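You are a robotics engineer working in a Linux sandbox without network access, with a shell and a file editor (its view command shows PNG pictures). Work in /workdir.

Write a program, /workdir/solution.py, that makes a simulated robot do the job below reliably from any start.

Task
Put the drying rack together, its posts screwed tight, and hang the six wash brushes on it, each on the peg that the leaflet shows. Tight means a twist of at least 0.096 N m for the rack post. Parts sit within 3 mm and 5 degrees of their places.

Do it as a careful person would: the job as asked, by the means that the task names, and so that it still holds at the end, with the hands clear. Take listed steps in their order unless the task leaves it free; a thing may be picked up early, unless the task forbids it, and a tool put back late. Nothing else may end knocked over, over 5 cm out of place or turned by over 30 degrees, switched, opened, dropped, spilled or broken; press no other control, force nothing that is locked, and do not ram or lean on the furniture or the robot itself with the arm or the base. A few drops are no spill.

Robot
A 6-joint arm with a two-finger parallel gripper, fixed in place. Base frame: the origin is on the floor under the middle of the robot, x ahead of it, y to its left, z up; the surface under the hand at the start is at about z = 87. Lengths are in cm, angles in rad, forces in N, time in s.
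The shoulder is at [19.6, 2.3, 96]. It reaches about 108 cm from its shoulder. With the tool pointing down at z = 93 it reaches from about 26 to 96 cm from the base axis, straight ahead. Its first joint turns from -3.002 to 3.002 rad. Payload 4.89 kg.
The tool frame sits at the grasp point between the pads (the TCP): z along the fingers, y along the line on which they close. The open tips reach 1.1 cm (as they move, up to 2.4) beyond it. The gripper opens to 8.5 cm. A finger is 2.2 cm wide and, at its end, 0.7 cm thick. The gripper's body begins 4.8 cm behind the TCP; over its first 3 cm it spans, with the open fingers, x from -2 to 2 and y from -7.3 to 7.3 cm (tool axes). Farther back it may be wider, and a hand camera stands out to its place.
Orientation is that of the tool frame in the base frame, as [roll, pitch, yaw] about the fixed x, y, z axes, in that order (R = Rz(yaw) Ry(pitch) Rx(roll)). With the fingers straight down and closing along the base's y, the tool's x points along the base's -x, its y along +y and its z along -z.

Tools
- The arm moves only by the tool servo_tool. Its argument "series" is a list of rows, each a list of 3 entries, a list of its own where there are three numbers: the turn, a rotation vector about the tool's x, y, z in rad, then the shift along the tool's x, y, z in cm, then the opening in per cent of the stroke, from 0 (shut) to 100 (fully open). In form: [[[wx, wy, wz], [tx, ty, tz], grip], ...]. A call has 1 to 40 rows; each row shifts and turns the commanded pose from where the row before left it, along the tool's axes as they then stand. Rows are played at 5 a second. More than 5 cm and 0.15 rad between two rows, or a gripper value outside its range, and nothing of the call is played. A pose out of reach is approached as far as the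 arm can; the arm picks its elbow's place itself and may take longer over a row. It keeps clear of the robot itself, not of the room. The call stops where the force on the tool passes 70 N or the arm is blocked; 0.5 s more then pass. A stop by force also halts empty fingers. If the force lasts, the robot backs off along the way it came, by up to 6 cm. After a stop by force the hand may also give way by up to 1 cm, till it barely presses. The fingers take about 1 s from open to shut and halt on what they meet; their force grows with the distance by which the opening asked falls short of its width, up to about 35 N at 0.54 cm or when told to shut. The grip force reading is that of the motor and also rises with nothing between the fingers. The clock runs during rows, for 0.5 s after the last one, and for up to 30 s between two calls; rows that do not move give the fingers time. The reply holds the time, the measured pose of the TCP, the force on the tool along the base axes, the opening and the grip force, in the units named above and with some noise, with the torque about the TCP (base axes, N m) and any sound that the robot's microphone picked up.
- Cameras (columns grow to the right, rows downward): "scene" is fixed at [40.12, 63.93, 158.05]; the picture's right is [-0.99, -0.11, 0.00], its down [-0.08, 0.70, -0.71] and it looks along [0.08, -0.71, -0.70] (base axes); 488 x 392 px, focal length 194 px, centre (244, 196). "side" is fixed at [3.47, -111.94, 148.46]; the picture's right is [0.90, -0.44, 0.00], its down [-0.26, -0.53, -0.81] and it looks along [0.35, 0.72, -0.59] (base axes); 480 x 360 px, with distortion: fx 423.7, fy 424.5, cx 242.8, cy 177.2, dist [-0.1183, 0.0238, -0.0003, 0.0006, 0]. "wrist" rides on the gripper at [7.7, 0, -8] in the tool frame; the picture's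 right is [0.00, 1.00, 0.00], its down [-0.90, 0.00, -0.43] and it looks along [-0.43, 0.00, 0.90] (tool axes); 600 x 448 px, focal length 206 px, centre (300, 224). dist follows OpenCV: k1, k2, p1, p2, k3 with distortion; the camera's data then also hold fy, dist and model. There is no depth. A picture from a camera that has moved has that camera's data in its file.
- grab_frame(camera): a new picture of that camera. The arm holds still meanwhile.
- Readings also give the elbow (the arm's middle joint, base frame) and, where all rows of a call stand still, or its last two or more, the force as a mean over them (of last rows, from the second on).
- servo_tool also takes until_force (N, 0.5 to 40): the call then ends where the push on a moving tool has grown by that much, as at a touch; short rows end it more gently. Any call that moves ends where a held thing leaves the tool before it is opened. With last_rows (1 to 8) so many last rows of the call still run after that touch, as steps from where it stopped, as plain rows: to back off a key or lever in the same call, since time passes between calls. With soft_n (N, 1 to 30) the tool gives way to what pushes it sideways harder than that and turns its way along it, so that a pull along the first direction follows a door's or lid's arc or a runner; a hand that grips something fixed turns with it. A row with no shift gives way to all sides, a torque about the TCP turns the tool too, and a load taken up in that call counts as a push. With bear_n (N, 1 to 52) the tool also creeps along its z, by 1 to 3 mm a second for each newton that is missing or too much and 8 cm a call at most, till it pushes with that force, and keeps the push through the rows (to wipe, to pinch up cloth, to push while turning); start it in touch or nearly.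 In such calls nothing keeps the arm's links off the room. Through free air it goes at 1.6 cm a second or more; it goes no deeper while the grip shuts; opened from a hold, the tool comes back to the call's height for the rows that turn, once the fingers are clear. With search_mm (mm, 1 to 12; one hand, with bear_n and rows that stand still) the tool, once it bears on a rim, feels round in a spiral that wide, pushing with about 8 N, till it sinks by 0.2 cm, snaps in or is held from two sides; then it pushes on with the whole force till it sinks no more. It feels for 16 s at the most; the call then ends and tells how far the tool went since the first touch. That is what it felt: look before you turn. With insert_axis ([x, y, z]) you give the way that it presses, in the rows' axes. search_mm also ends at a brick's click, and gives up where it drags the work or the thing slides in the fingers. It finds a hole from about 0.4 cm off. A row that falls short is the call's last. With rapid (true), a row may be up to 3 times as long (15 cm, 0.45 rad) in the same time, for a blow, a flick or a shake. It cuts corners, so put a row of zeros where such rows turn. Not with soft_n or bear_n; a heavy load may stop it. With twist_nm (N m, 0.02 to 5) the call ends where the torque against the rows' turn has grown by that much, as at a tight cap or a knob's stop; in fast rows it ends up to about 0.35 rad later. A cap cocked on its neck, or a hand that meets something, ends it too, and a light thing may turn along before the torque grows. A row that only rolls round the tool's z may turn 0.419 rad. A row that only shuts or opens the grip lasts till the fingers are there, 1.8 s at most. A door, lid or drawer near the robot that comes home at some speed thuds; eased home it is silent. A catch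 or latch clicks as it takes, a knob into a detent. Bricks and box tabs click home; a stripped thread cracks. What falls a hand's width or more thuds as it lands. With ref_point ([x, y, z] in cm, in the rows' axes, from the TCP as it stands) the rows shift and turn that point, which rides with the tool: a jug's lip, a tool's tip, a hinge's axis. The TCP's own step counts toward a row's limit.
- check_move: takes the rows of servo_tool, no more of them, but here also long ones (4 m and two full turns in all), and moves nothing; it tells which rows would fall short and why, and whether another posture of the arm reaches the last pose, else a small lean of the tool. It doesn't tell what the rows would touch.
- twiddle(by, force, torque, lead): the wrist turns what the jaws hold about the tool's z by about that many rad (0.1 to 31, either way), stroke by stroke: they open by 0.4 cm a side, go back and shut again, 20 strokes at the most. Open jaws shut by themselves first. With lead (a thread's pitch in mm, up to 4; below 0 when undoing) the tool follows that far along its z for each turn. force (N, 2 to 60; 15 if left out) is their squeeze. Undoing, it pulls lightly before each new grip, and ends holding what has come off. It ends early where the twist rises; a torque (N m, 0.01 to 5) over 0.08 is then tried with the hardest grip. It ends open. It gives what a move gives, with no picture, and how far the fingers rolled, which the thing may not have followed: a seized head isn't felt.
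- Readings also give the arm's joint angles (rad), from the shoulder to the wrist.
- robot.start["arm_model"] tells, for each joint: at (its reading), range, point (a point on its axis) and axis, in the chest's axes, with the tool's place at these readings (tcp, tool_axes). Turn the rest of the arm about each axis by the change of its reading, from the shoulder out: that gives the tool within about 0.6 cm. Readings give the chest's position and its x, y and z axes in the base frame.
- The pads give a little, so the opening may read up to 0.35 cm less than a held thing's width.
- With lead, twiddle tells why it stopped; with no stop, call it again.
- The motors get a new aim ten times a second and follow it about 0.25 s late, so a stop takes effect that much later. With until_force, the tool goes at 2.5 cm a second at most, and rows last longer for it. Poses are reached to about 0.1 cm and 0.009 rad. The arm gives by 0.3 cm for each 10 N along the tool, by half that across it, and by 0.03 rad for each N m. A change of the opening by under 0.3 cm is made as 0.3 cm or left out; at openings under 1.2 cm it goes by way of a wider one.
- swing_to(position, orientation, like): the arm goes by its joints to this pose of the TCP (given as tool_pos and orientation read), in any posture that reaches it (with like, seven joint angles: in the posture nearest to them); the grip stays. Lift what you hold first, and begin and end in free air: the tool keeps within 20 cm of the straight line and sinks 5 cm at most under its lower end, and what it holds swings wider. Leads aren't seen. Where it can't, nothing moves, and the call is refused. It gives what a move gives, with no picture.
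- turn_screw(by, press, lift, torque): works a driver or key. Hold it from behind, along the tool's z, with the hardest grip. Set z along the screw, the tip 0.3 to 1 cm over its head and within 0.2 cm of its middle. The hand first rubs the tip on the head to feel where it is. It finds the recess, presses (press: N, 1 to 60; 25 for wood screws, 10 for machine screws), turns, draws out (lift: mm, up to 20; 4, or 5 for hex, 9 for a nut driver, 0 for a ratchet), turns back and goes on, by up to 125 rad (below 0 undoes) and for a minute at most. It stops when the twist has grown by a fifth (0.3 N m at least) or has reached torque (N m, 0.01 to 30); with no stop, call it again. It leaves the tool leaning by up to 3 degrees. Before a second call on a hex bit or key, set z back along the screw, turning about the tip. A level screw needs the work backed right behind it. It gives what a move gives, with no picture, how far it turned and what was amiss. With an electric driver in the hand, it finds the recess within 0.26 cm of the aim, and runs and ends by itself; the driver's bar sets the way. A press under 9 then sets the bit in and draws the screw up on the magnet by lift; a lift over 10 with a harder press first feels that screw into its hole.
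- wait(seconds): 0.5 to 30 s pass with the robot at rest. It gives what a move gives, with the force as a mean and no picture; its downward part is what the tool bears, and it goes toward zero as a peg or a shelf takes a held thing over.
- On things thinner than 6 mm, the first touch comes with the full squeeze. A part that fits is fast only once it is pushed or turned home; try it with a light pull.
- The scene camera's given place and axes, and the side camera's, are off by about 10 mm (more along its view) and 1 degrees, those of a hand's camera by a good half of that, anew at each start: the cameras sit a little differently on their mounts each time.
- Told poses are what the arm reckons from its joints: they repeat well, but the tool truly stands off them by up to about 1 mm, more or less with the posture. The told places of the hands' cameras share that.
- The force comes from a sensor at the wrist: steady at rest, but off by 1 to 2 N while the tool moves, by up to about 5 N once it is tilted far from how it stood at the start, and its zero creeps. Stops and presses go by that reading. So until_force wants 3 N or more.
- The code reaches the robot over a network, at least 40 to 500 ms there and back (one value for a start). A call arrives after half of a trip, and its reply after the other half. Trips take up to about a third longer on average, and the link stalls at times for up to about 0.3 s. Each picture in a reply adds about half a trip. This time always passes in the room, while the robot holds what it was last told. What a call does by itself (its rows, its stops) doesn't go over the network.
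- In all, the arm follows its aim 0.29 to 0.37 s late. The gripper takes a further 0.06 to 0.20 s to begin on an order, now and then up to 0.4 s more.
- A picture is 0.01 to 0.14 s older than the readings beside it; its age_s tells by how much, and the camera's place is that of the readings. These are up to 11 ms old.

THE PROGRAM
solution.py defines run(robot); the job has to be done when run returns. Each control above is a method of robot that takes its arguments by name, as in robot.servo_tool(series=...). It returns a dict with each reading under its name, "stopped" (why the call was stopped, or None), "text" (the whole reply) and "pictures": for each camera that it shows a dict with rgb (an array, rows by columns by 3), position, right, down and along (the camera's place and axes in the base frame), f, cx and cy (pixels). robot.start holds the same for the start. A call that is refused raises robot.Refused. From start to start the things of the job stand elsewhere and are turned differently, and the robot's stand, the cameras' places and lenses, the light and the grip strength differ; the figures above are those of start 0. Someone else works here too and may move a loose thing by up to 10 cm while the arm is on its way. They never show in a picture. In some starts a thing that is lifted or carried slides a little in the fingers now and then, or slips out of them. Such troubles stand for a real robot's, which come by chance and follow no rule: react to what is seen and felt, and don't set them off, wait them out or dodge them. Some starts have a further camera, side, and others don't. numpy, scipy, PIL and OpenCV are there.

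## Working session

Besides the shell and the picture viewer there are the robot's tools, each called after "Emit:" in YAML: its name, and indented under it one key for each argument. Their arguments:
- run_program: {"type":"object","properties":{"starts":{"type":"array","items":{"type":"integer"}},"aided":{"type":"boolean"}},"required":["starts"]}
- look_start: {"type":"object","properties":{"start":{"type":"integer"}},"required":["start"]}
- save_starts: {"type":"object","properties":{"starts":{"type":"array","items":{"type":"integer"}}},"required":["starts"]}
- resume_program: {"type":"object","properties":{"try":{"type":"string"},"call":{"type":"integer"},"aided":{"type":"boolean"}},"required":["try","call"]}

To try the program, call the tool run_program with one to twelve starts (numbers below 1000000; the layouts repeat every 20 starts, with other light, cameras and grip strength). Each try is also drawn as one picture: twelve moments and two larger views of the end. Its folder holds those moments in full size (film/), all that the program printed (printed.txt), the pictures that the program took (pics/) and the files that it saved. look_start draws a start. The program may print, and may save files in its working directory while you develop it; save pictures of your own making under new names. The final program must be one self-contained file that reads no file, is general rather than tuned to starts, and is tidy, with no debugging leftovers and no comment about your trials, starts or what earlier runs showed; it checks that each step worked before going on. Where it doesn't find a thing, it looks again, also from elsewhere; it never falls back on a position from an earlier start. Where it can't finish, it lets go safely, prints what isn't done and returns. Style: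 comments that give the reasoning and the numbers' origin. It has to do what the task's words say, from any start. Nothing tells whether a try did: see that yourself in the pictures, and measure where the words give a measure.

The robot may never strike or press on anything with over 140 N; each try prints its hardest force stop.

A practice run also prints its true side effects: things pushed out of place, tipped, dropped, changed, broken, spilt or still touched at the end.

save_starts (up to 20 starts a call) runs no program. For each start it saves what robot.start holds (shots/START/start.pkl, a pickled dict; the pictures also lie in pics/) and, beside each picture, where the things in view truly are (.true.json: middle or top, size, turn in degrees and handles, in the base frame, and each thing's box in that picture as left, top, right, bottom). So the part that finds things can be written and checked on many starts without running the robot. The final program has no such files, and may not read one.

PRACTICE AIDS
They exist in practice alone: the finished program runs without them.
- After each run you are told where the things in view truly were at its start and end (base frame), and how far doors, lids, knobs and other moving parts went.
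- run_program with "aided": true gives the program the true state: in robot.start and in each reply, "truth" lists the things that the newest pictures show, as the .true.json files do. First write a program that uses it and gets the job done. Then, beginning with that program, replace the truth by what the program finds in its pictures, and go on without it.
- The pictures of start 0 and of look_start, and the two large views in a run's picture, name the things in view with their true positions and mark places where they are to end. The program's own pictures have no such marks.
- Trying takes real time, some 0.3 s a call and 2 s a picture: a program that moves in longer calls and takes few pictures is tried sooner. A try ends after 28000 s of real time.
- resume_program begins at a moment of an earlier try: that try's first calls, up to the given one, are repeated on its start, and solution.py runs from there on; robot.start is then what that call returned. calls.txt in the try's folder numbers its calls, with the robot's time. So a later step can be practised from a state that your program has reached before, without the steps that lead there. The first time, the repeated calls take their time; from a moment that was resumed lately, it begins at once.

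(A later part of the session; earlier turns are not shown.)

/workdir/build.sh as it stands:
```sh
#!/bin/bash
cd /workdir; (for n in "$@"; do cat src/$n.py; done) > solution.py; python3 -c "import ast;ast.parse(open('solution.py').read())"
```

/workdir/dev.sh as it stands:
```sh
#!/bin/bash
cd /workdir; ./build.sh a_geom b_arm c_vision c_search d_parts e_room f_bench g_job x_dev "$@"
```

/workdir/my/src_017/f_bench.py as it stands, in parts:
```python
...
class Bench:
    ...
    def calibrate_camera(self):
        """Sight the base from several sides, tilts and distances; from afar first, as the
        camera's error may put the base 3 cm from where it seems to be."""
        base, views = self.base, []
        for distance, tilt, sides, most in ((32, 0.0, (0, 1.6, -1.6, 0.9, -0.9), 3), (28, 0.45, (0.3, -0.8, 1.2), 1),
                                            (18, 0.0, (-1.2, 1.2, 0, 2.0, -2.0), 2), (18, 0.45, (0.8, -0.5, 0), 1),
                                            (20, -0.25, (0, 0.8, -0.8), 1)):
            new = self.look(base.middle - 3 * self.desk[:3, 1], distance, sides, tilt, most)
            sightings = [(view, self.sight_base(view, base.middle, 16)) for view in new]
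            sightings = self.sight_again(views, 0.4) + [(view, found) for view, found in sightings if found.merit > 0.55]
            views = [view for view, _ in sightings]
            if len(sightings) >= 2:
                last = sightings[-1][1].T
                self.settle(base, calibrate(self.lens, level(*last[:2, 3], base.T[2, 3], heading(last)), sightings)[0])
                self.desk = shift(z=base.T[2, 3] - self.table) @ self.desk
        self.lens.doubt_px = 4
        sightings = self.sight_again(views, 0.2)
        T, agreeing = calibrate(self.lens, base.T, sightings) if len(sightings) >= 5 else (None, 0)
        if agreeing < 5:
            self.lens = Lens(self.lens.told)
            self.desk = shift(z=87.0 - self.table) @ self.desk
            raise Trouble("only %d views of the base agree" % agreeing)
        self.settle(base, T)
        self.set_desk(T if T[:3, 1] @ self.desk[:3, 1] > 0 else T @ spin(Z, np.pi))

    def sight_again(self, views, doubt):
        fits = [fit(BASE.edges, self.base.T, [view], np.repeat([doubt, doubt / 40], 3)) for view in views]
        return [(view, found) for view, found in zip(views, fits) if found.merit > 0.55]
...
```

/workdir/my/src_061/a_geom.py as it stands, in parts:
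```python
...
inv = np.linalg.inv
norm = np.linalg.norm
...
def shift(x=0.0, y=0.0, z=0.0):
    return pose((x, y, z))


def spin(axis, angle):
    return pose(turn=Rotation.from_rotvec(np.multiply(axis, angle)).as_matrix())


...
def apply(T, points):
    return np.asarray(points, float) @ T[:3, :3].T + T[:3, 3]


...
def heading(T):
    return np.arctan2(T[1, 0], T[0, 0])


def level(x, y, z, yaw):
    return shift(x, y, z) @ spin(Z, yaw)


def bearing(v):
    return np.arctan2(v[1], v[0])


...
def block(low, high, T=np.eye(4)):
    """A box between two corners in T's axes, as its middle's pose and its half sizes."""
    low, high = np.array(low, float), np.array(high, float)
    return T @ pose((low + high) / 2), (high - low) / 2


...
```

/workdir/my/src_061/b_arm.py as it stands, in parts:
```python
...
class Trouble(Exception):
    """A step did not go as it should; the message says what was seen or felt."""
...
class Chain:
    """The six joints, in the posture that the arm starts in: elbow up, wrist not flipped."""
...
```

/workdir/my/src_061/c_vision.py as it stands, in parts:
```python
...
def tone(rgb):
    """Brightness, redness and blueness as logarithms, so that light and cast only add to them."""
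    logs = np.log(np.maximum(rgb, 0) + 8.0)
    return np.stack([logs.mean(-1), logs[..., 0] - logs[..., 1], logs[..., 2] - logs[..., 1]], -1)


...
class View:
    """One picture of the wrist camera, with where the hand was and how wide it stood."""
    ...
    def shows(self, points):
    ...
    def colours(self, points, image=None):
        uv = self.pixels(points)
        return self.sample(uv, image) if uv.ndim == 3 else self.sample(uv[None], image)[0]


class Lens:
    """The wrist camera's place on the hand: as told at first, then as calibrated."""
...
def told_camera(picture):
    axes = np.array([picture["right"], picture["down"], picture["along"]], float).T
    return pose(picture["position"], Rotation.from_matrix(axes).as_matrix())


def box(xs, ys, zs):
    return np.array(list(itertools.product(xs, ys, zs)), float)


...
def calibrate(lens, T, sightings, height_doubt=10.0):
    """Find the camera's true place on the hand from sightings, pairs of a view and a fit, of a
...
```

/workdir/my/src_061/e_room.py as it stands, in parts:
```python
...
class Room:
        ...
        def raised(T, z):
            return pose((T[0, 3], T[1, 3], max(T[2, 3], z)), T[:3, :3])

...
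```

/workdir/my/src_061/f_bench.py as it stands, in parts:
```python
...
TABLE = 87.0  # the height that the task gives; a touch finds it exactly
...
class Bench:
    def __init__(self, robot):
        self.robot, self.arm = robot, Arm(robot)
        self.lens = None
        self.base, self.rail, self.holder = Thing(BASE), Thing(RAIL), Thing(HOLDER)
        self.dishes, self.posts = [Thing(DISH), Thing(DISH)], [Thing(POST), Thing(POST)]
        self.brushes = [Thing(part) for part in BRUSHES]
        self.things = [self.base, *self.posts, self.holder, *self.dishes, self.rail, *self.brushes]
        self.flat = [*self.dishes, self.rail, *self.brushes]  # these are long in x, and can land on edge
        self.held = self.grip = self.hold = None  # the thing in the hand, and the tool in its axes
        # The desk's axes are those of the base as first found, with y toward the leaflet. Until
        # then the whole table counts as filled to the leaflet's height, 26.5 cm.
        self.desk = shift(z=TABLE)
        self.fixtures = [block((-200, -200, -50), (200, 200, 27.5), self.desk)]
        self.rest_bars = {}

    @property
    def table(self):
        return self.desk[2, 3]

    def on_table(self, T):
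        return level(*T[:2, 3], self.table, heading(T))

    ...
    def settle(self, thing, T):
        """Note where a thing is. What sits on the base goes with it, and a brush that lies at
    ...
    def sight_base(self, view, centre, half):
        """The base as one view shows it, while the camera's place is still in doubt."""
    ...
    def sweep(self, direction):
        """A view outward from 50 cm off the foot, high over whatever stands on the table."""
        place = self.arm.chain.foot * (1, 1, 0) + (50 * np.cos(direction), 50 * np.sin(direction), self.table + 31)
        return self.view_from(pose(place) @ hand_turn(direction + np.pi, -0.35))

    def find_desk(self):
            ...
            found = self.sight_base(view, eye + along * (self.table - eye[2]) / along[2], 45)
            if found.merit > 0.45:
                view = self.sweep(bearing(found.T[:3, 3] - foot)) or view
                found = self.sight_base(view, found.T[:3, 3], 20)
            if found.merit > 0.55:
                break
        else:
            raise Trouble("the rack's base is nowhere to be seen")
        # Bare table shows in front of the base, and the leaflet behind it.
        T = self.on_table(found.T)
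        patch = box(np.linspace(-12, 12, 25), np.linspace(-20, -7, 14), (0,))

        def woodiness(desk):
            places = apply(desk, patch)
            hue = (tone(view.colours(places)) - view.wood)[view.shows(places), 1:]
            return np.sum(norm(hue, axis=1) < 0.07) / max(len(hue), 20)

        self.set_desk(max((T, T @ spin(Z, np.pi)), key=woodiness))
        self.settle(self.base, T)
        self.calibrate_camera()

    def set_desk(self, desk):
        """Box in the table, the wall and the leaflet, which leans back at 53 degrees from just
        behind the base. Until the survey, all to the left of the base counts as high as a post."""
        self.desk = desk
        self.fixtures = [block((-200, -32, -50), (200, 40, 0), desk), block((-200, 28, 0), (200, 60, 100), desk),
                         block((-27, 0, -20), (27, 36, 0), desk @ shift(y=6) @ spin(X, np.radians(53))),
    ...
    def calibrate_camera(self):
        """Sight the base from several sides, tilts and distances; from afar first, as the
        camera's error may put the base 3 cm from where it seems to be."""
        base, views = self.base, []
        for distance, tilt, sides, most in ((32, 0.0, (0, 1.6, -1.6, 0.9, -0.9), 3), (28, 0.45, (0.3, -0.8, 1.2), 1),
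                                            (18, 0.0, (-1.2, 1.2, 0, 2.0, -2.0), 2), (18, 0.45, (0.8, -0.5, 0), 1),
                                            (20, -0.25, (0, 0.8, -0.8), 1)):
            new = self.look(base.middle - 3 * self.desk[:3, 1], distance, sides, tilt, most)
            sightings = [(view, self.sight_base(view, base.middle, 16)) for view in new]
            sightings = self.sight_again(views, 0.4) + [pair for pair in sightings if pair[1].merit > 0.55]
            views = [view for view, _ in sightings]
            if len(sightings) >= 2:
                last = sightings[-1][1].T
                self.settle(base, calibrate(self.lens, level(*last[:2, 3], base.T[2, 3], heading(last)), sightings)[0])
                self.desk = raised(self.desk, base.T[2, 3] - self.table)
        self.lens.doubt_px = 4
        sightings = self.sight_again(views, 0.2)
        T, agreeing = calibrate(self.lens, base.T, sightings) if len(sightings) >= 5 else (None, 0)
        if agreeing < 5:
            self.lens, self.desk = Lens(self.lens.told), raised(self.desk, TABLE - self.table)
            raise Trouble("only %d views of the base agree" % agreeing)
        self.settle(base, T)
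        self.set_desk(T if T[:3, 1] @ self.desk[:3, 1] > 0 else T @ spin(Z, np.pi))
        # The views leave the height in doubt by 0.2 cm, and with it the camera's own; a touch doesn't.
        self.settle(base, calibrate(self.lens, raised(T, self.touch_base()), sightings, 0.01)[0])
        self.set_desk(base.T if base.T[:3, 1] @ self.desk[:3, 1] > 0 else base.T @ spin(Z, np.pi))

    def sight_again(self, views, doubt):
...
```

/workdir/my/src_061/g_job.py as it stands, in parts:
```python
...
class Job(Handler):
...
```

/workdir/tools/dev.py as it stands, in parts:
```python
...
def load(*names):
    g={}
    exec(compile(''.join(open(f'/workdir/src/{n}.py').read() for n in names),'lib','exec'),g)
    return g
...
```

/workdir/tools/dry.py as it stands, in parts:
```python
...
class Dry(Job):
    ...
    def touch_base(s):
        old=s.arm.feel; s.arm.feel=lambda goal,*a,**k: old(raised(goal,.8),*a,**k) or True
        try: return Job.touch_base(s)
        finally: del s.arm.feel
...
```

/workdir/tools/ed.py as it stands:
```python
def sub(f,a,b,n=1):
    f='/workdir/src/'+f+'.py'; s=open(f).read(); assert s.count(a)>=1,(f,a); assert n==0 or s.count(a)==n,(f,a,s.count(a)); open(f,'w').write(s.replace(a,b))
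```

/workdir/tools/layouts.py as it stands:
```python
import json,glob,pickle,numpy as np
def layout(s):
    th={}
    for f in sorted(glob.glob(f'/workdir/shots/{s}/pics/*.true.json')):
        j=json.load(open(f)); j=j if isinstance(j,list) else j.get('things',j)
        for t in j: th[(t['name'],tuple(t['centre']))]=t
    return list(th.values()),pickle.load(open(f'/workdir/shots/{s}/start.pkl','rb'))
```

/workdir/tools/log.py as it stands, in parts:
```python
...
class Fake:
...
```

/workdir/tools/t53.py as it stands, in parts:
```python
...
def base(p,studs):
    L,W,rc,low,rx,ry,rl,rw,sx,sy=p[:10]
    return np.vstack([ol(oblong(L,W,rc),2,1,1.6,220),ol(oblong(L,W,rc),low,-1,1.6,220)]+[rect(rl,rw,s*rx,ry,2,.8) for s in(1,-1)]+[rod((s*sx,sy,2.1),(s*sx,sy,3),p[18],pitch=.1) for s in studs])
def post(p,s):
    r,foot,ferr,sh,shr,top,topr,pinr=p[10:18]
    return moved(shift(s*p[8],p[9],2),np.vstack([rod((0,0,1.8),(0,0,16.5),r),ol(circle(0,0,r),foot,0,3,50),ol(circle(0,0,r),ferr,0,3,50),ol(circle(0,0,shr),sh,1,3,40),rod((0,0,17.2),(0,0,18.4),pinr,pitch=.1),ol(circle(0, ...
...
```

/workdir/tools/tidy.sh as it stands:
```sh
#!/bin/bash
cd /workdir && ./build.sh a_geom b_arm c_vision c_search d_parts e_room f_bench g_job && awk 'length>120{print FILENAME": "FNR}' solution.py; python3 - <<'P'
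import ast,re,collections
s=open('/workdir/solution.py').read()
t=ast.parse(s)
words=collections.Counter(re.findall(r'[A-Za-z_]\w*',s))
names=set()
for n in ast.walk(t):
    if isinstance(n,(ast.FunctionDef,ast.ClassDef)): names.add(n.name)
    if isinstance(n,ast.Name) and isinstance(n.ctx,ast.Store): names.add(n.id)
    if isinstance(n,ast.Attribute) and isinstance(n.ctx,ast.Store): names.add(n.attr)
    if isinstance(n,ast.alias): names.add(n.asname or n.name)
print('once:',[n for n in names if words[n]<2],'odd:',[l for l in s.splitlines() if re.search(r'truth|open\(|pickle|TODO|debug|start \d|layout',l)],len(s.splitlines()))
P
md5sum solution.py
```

View /workdir/my/s_both.png

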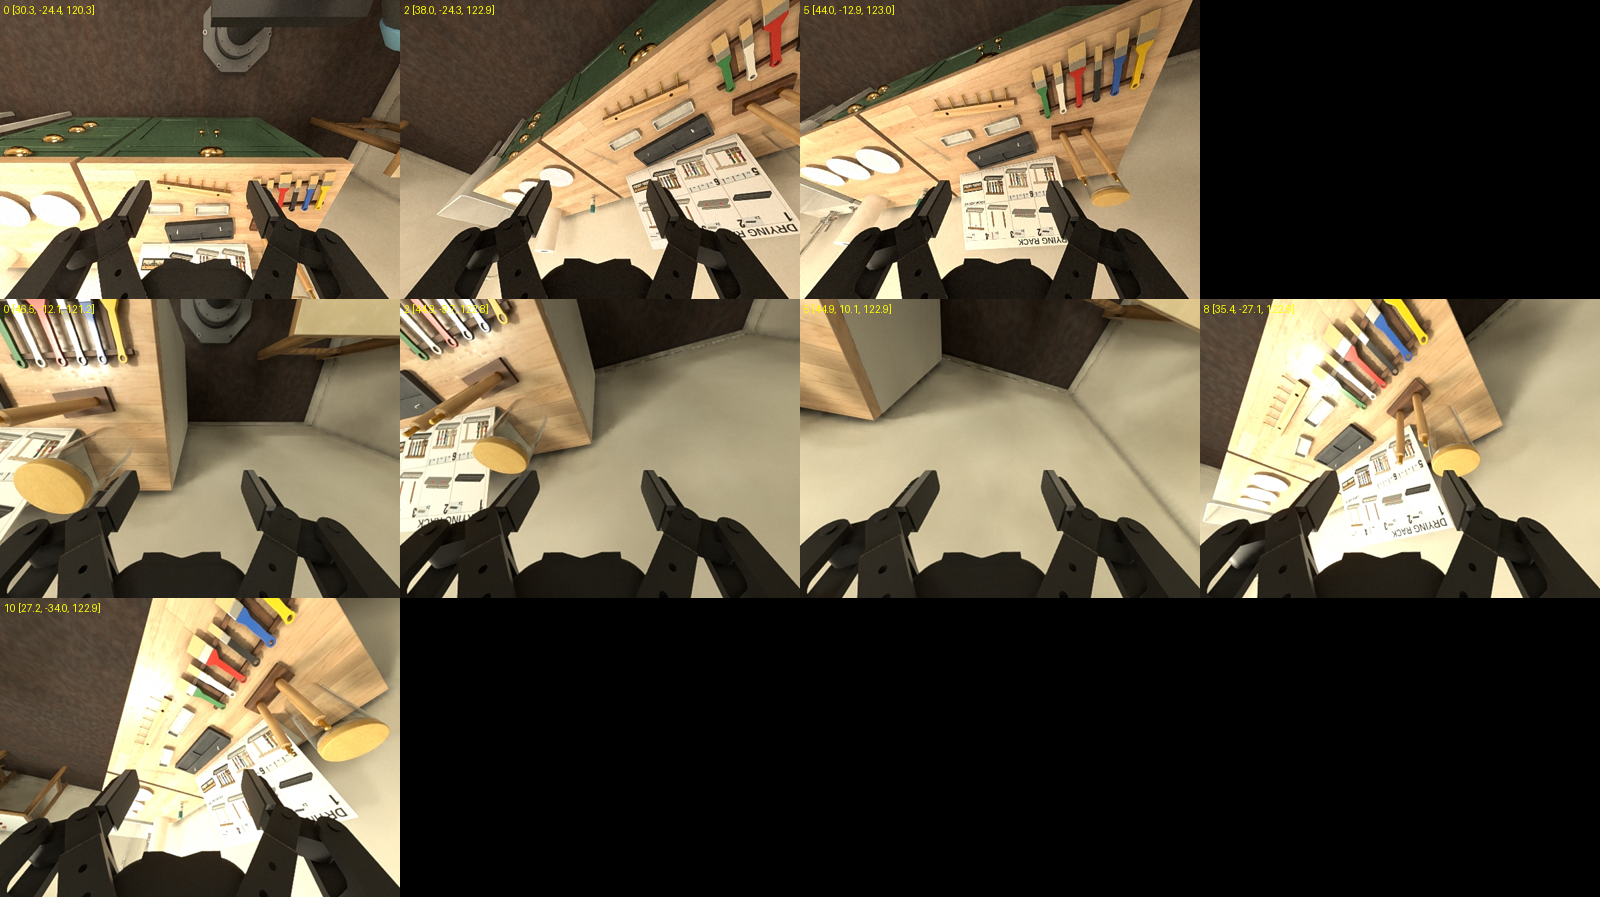

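```bash
cd /workdir && cat src/e_room.py; cat src/c_search.py
```

```text
# ---------------------------------------------------------------------------------------------
# Keeping clear: the arm is a set of spheres, what stands about is a set of boxes.
# ---------------------------------------------------------------------------------------------
# The robot's own camera mast and its head, triangulated in pictures of the scene camera. The
# mast is 4 cm thick, and the arm refuses to come within 1.5 cm of it.
MAST = [block((-13.2, -20.4, 80), (-6.2, -13.4, 160)), block((-11, -21, 151), (3, -7, 162))]
PAST_MAST = -1.78  # rad: with the first joint over this, the elbow passes beside the mast


def hand_spheres(width):
    """Rows of x, y, z and radius, in the tool's axes: fingers, links, body and camera."""
    half, tip = width / 2, tip_reach(width)
    finger = [(x, half + 0.4, tip - back, 0.42) for x in (-0.75, 0, 0.75) for back in (0.38, 1.2)]
    finger += [(x, half + 0.65, tip - 1.45, 0.6) for x in (-0.4, 0.4)]  # the rib on its back
    finger += [(0, half + 1.0, tip - 2.6, 1.2), (0, half + 1.5, tip - 4.5, 1.8),
               (0, half / 2 + 3.0, -4.6, 2.2), (0, 4.3, -7.0, 2.5)]
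    body = [(0, 0, -7.6, 3.0), (0, 0, -11.0, 4.2), (0, 0, -15.0, 4.2), (0, 0, -19.0, 4.5),
            (8.3, 0, -9.3, 2.9), (5.0, 0, -11.5, 2.2)]
    return np.vstack([finger, np.multiply(finger, (1, -1, 1, 1)), body])


def frame_points(blocks):
    """Spheres of no size over the boxes' edges and faces: they stand for a part that moves."""
    points = np.vstack([apply(middle, box(*[np.linspace(-h, h, 2 + int(2 * h / 1.7)) for h in half]))
                        for middle, half in blocks])
    return np.c_[points, np.zeros(len(points))]


class Room:
    """Gaps between the arm, with what it holds, and a set of boxes, the first being the table."""

    MARGINS = (1.2, 0.55)  # cm, wished for and least: rows cut corners, and places are known only so well

    def __init__(self, arm, blocks, load=None, width=None):
        self.arm = arm
        self.reserve = 0.0  # rad that the joints keep in hand, beyond the least
        blocks = blocks + MAST
        self.into = np.array([inv(middle) for middle, _ in blocks])
        self.half = np.array([half for _, half in blocks])
        self.hand = hand_spheres(arm.width if width is None else width)
        if load is not None:
            self.hand = np.vstack([self.hand, load])

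    def distances(self, spheres):
        """The gap from each box to the nearest of these spheres."""
        out = np.abs(spheres[:, :3] @ self.into[:, :3, :3].transpose(0, 2, 1)
                     + self.into[:, None, :3, 3]) - self.half[:, None]
        return (norm(np.maximum(out, 0), axis=2) + np.minimum(out.max(2), 0) - spheres[:, 3]).min(1)

    def grounded(self, T, z):
        """The pose moved up or down till the lowest point of the hand and its load is at height z."""
        return shift(z=z - (apply(T, self.hand[:, :3])[:, 2] - self.hand[:, 3]).min()) @ T

    def gaps(self, T):
        """The gap to each box and the joint angles; None for a pose that the arm can't take, or
        only with its elbow or its wrist all but straight."""
        q = self.arm.chain.joints(T)
        if q is None or min(self.arm.chain.spare(q) - 0.03, q[2] - 0.28, abs(np.sin(q[4])) - 0.15) < self.reserve:
            return None, None
        hand = np.c_[apply(T, self.hand[:, :3]), self.hand[:, 3]]
        return self.distances(np.vstack([hand, self.arm.chain.spheres(T, q)])), q

    def gap(self, *poses):
        """The least gap at these poses; far below zero if one of them is out of reach. The table
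        is known to within 0.1 cm, so any gap to it counts as ample."""
        least = np.inf
        for T in poses:
            gaps = self.gaps(T)[0]
            if gaps is None or gaps[0] < 0:
                return -100.0
            least = min(least, gaps[1:].min())
        return least

    def passes(self, start, goal, least):
        last = self.arm.chain.joints(start)
        for T in self.arm.way(start, goal, stride=1.2, swing=0.08):
            gaps, q = self.gaps(T)
            if gaps is None or (gaps < least).any() or (last is not None and np.abs(q - last).max() > 0.5):
                return False
            last = q
        return True

    def path(self, start, goal, heights, stations):
        """The shortest clear way: straight, or backing off, rising and passing by a station."""
        here, there = self.gaps(start)[0], self.gaps(goal)[0]
        if there is None or there.min() < -0.1:
            return None
        # The hand may leave, or come to, a box that is nearer than the margin, but no nearer.
        nearest = there if here is None else np.minimum(here, there)
        nearest[-len(MAST):] = np.minimum(nearest[-len(MAST):], 0.15)  # its boxes include a margin

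        def raised(T, z):
            return pose((T[0, 3], T[1, 3], max(T[2, 3], z)), T[:3, :3])

        ways = []
        for z, back, fore in itertools.product([0, *heights], (0, 6), (0, 6)):
            leave, come = start @ shift(z=-back), goal @ shift(z=-fore)
            a, b = raised(leave, z), raised(come, z)
            middles = [[], [pose(a[:3, 3], b[:3, :3])], [pose(b[:3, 3], a[:3, :3])]]
            for x, y in stations:
                spot = (x, y, max(a[2, 3], b[2, 3]))
                middles.append([pose(spot, a[:3, :3]), pose(spot, b[:3, :3])])
            ways += [[start, leave, a, *middle, b, come, goal] for middle in middles]
        ways = [[start] + [b for a, b in zip(way, way[1:]) if not np.allclose(a, b)] for way in ways]
        ways.sort(key=lambda way: sum(apart(a, b) + 2.0 for a, b in zip(way, way[1:])))
        known = {}

        def clear(a, b, margin):
            key = a.tobytes(), b.tobytes(), margin
            if key not in known:
                known[key] = self.passes(a, b, np.minimum(nearest, margin) - 0.15)
            return known[key]

        return next((way[1:] or [goal] for margin in self.MARGINS for way in ways
                     if all(clear(a, b, margin) for a, b in zip(way, way[1:]))), None)


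def hand_turn(side, tilt=0.0):
    """Fingers down with the camera toward the heading `side`, then tipped toward the camera."""
    return spin(Z, side) @ spin(Y, -tilt) @ DOWN


def gaze(mount, target, turn, distance):
    """The tool's pose that shows the target 15 degrees over the picture's middle, off the fingers."""
    sight = apply(mount, distance * np.array([0, -np.sin(0.26), np.cos(0.26)]))
    return pose(np.asarray(target) - turn[:3, :3] @ sight, turn[:3, :3])


def edge_field(rgb):
    """For each pixel how sure an edge is (0 to 1) and, as an angle doubled, which way it faces."""
    smooth = cv2.GaussianBlur(rgb, (0, 0), 0.7)
    light = cv2.GaussianBlur(rgb.mean(2), (0, 0), 2.5) + 25.0
    change = (cv2.Sobel(smooth, -1, 1, 0) + 1j * cv2.Sobel(smooth, -1, 0, 1)) / 8
    grey = change.mean(2, keepdims=True)
    doubled = ((grey + 2.0 * (change - grey)) ** 2).mean(2) / light ** 2
    return doubled / (np.abs(doubled) + 0.035 ** 2)


def peaks(score, size):
    """The indices of the highest local maxima, best first."""
    found = np.argwhere((score == maximum_filter(score, size, mode="wrap")) & (score > -0.15))
    return found[np.argsort(-score[tuple(found.T)])[:40]]


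def grid(centre, half, pitch, z):
    ticks = np.arange(-half, half, pitch)
    x, y = np.meshgrid(centre[0] + ticks, centre[1] + ticks)
    return np.dstack([x, y, np.full_like(x, z)])


def search_lying(part, lying, views, centre, half):
    """Likely poses of a part that rests as `lying` has it, but anywhere and turned any way.

    The views are redrawn as a plan at the height of the part's upper edges, and the part's
    drawing, edges and paint, is slid and turned over that plan.
    """
    pitch = part.grain
    table = moved(lying, part.edges.table)
    place, way, radius = table[:, :3], table[:, 3:6], table[:, 12]
    place = place + radius[:, None] * unit(np.cross(way, Z))
    upper = (np.abs(way[:, 2]) < 0.5) & ((radius != 0) | (table[:, 8] > 0.5) | (table[:, 11] > 0.3))
    place, way = place[upper], way[upper]
    middle = np.r_[(place.min(0) + place.max(0))[:2] / 2, 0]
    paint = apply(lying, part.paint) - middle
    place = place - middle

    places = grid(centre, half, pitch, place[:, 2].mean())
    plan, cover = np.zeros(places.shape, np.float32), np.zeros(places.shape[:2], np.float32)
    for view in views:
        rgb = view.colours(places)
        shown = cv2.erode(view.shows(places).astype(np.uint8), np.ones((5, 5), np.uint8))
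        field = edge_field(rgb)
        plan += shown[..., None] * np.dstack([field.real, field.imag, part.likeness(tone(rgb) - view.wood) - 1])
        cover += shown
    plan /= np.maximum(cover, 1)[..., None]

    reach = int(norm(place[:, :2], axis=1).max() / pitch) + 2
    plan = cv2.copyMakeBorder(plan, reach, reach, reach, reach, cv2.BORDER_CONSTANT)
    span = np.pi if part.even else 2 * np.pi
    yaws = np.linspace(0, span, int(span * reach / 2.5), endpoint=False)
    scores = np.zeros((len(yaws), *cover.shape), np.float32)
    for k, yaw in enumerate(yaws):
        drawing = np.zeros((2 * reach + 1, 2 * reach + 1, 3), np.float32)
        facing = -np.exp(2j * (np.arctan2(way[:, 1], way[:, 0]) + yaw)) / len(place)
        for points, layer, value in ((place, 0, facing.real), (place, 1, facing.imag), (paint, 2, 0.5 / len(paint))):
            cell = np.rint(apply(spin(Z, yaw), points) / pitch).astype(int) + reach
            np.add.at(drawing, (cell[:, 1], cell[:, 0], layer), value)
        scores[k] = cv2.matchTemplate(plan, drawing, cv2.TM_CCORR)
    return [level(*places[row, column, :2], 0, yaws[k]) @ pose(-middle) @ lying
            for k, row, column in peaks(scores, (9, 15, 15))]


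def search_standing(radius, low, high, views, centre, half):
    """Likely places of an upright rod: where both its flanks lie on edges in all the views."""
    places = grid(centre, half, 0.25, 0.0)
    total, cover = np.zeros(places.shape[:2]), np.zeros(places.shape[:2])
    for view in views:
        field = edge_field(view.rgb)
        field = np.dstack([field.real, field.imag, view.free()]).astype(np.float32)
        flank = radius * unit(np.cross(places - view.camera[:3, 3], Z))
        for side in (-1, 1):
            ends = [view.pixels(places + side * flank + z * Z) for z in (low, high)]
            run = (ends[1] - ends[0]) @ (1, 1j)
            facing = -np.conj(run / np.maximum(np.abs(run), 20)) ** 2
            for z in np.linspace(low, high, 8):
                seen = view.colours(places + side * flank + z * Z, field)
                total += seen[..., 2] * ((seen[..., 0] + 1j * seen[..., 1]) * facing).real
                cover += seen[..., 2]
    score = total / np.maximum(cover, 0.7 * 16 * len(views))
    return [places[row, column, :2] for row, column in peaks(score, 9)]
```

```bash
cd /workdir/tools && cat > t101.py <<'E'
from log import *
import json,re
from PIL import Image
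np.set_printoptions(precision=3,suppress=True,linewidth=200)
def pic(run,n):
    f=glob.glob('/workdir/runs/%s*/pics/%03d_wrist.png'%(run,n))[0]
    j=json.load(open(f[:-4]+'.json')); j['rgb']=np.array(Image.open(f).convert('RGB')); return j
def job_for(start):
    job=Job(Fake(pickle.load(open('/workdir/shots/%d/start.pkl'%(start%20),'rb'))))
    job.lens=Lens(inv(job.arm.T)@told_camera(job.robot.start['pictures']['wrist'])); return job
def view_for(job,p): return View(p,told_camera(p)@inv(job.lens.told),8.5,job.lens)
if __name__=='__main__':
  for run,start,n,c in (('065_start411',411,5,(78.8,-24.4)),('065_start387',387,10,(49.3,-67.3))):
    job=job_for(start); view=view_for(job,pic(run,n))
    f=job.sight_base(view,np.r_[c,87],20); T=job.on_table(f.T)
    print(run,'merit',round(f.merit,2),f.T[:3,3],np.degrees(heading(T)).round(),'wood',view.wood)
    patch = box(np.linspace(-12, 12, 25), np.linspace(-20, -7, 14), (0,))
    for D in (T,T@spin(Z,np.pi)):
        pl=apply(D,patch); t=tone(view.colours(pl))[view.shows(pl)]
        print('  desk yaw',np.degrees(heading(D)).round(),'n',len(t),'woodiness',np.sum(norm((t-view.wood)[:,1:],axis=1)<.07)/max(len(t),20),'median tone',np.median(t,0),'foot in desk',apply(inv(D),job.arm.chain.foot))
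E
python3 t101.py
```

```text
065_start411 merit 0.9 [ 79.448 -24.572  86.607] 98.0 wood [ 5.053  0.173 -0.317]
  desk yaw 98.0 n 314 woodiness 0.21337579617834396 median tone [ 5.133  0.109 -0.184] foot in desk [33.973 69.6    9.   ]
  desk yaw -82.0 n 350 woodiness 0.2 median tone [ 5.206  0.241 -0.34 ] foot in desk [-33.973 -69.6     9.   ]
065_start387 merit 0.82 [ 48.083 -67.663  86.42 ] -92.0 wood [ 4.698  0.175 -0.267]
  desk yaw -92.0 n 350 woodiness 0.03142857142857143 median tone [ 5.481  0.004 -0.253] foot in desk [-66.244 -44.244   9.   ]
  desk yaw 88.0 n 309 woodiness 0.10679611650485436 median tone [ 5.478  0.017 -0.094] foot in desk [66.244 44.244  9.   ]
```

```bash
cd /workdir/tools && cat > t102.py <<'E'
from log import *
import json
out=[]
for n in range(20):
    st=pickle.load(open('/workdir/shots/%d/start.pkl'%n,'rb')); foot=Chain(st).foot
    things={}
    for f in glob.glob('/workdir/shots/%d/**/*.true.json'%n,recursive=True):
        j=json.load(open(f)); j=j if isinstance(j,list) else j.get('things',j)
        for t in j: things[t['name']]=t
    b=things.get('drying rack base'); r=things.get('peg rail')
    if not b or not r: out.append((n,'?',list(things))); continue
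    c=b.get('centre') or b.get('middle'); T=level(c[0],c[1],87,np.radians(b.get('yaw',b.get('turn'))))
    if apply(inv(T),np.array(r.get('centre') or r.get('middle')))[1]>0: T=T@spin(Z,np.pi)
    out.append((n,apply(inv(T),foot)[:2].round().astype(int).tolist()))
print(out)
E
python3 t102.py | fold -w 200
```

```text
[(0, [-63, -39]), (1, [-55, -37]), (2, [-61, -55]), (3, [-63, -52]), (4, [-62, -36]), (5, [-57, -48]), (6, [-57, -52]), (7, [-67, -44]), (8, [-53, -45]), (9, [-25, -65]), (10, [-27, -73]), (11, [-33, 
-69]), (12, [-23, -72]), (13, [-51, -43]), (14, [-69, -36]), (15, [-71, -22]), (16, [-76, -42]), (17, [-23, -67]), (18, [-61, -39]), (19, [-59, -43])]
```

```bash
cd /workdir/tools && python3 - <<'E'
from ed import sub
sub('f_bench','''        # The desk's axes are those of the base as first found, with y toward the leaflet. Until
        # then the whole table counts as filled to the leaflet's height, 26.5 cm.
        self.desk = shift(z=TABLE)
        self.fixtures = [block((-200, -200, -50), (200, 200, 27.5), self.desk)]
        self.rest_bars = {}
''','''        self.rest_bars = {}
        self.forget_desk()

    def forget_desk(self):
        """Until the desk is found, the whole table counts as filled to the leaflet's height, 26.5 cm."""
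        self.desk, self.base.lost = shift(z=TABLE), True
        self.fixtures = [block((-200, -200, -50), (200, 200, 27.5), self.desk)]
''')
sub('f_bench','''        # Bare table shows in front of the base, and the leaflet behind it.
        T = self.on_table(found.T)
        patch = box(np.linspace(-12, 12, 25), np.linspace(-20, -7, 14), (0,))

        def woodiness(desk):
            places = apply(desk, patch)
            hue = (tone(view.colours(places)) - view.wood)[view.shows(places), 1:]
            return np.sum(norm(hue, axis=1) < 0.07) / max(len(hue), 20)

        self.set_desk(max((T, T @ spin(Z, np.pi)), key=woodiness))
        self.settle(self.base, T)
        self.calibrate_camera()

    def set_desk(self, desk):
        """Box in the table, the wall and the leaflet, which leans back at 53 degrees from just
        behind the base. Until the survey, all to the left of the base counts as high as a post."""
        self.desk = desk
''','''        self.set_desk(self.on_table(found.T))
        self.calibrate_camera()

    def set_desk(self, T):
        """The desk's axes are those of the base as first found, at T, with y away from the robot.
        Box in the table, the wall and the leaflet, which leans back at 53 degrees from just behind
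        the base. Until the survey, all to the left of the base counts as high as a post."""
        self.settle(self.base, T)
        self.desk = desk = T if apply(inv(T), self.arm.chain.foot)[1] < 0 else T @ spin(Z, np.pi)
''')
sub('f_bench','''            self.lens, self.desk = Lens(self.lens.told), raised(self.desk, TABLE - self.table)
            raise Trouble("only %d views of the base agree" % agreeing)
        self.settle(base, T)
        self.set_desk(T if T[:3, 1] @ self.desk[:3, 1] > 0 else T @ spin(Z, np.pi))
        # The views leave the height in doubt by 0.2 cm, and with it the camera's own; a touch doesn't.
        self.settle(base, calibrate(self.lens, raised(T, self.touch_base()), sightings, 0.01)[0])
        self.set_desk(base.T if base.T[:3, 1] @ self.desk[:3, 1] > 0 else base.T @ spin(Z, np.pi))
''','''            self.lens = Lens(self.lens.told)
            self.sweep(bearing(self.arm.T[:3, 3] - self.arm.chain.foot))  # back up over everything, to begin anew
            self.forget_desk()
            raise Trouble("only %d views of the base agree" % agreeing)
        self.set_desk(T)
        # The views leave the height in doubt by 0.2 cm, and with it the camera's own; a touch doesn't.
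        self.set_desk(calibrate(self.lens, raised(T, self.touch_base()), sightings, 0.01)[0])
''')
E
cd /workdir; grep -n "set_desk\|forget_desk" src/*.py tools/dry.py tools/layouts.py | cut -c1-160; tools/tidy.sh; ./dev.sh
```

```text
src/f_bench.py:42:        self.forget_desk()
src/f_bench.py:44:    def forget_desk(self):
src/f_bench.py:235:        self.set_desk(self.on_table(found.T))
src/f_bench.py:238:    def set_desk(self, T):
src/f_bench.py:269:            self.forget_desk()
src/f_bench.py:271:        self.set_desk(T)
src/f_bench.py:273:        self.set_desk(calibrate(self.lens, raised(T, self.touch_base()), sightings, 0.01)[0])
tools/dry.py:41:        s.set_desk(T if T[:3,1]@(T[:3,3]-s.true['rail'][0][:3,3])>0 else T@spin(Z,np.pi)); s.settle(s.base,T); n=s.nviews
once: [] odd: [] 2067
484a94d7a88a14a052024711ab242dd2  solution.py
```

```bash
cd /workdir && md5sum solution.py && wc -l solution.py src/*.py && ls && cat dev.sh tools/tidy.sh
```

```text
315fad6b2f3871305abd64626888bce0  solution.py
  2132 solution.py
    95 src/a_geom.py
   180 src/b_arm.py
    84 src/c_search.py
   392 src/c_vision.py
   179 src/d_parts.py
   128 src/e_room.py
    35 src/exp_head.py
   391 src/f_bench.py
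   618 src/g_job.py
    65 src/x_dev.py
    16 src/x_exp.py
    18 src/y1.py
    33 src/y10.py
    18 src/y11.py
     7 src/y12.py
     7 src/y13.py
    33 src/y14.py
    39 src/y15.py
    15 src/y16.py
    52 src/y17.py
    26 src/y2.py
    25 src/y3.py
    27 src/y4.py
    22 src/y5.py
    29 src/y6.py
    19 src/y7.py
    11 src/y8.py
     5 src/y9.py
     1 src/z_arg.py
    14 src/z_res.py
  4716 total
build.sh
dev.sh
my
pics
runs
shots
solution.py
src
start0
tools
#!/bin/bash
cd /workdir; ./build.sh a_geom b_arm c_vision c_search d_parts e_room f_bench g_job x_dev "$@"
#!/bin/bash
cd /workdir && ./build.sh a_geom b_arm c_vision c_search d_parts e_room f_bench g_job && awk 'length>120{print FILENAME": "FNR}' solution.py; python3 - <<'P'
import ast,re,collections
s=open('/workdir/solution.py').read()
t=ast.parse(s)
words=collections.Counter(re.findall(r'[A-Za-z_]\w*',s))
names=set()
for n in ast.walk(t):
    if isinstance(n,(ast.FunctionDef,ast.ClassDef)): names.add(n.name)
    if isinstance(n,ast.Name) and isinstance(n.ctx,ast.Store): names.add(n.id)
    if isinstance(n,ast.Attribute) and isinstance(n.ctx,ast.Store): names.add(n.attr)
    if isinstance(n,ast.alias): names.add(n.asname or n.name)
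print('once:',[n for n in names if words[n]<2],'odd:',[l for l in s.splitlines() if re.search(r'truth|open\(|pickle|TODO|debug|start \d|layout',l)],len(s.splitlines()))
P
md5sum solution.py
```

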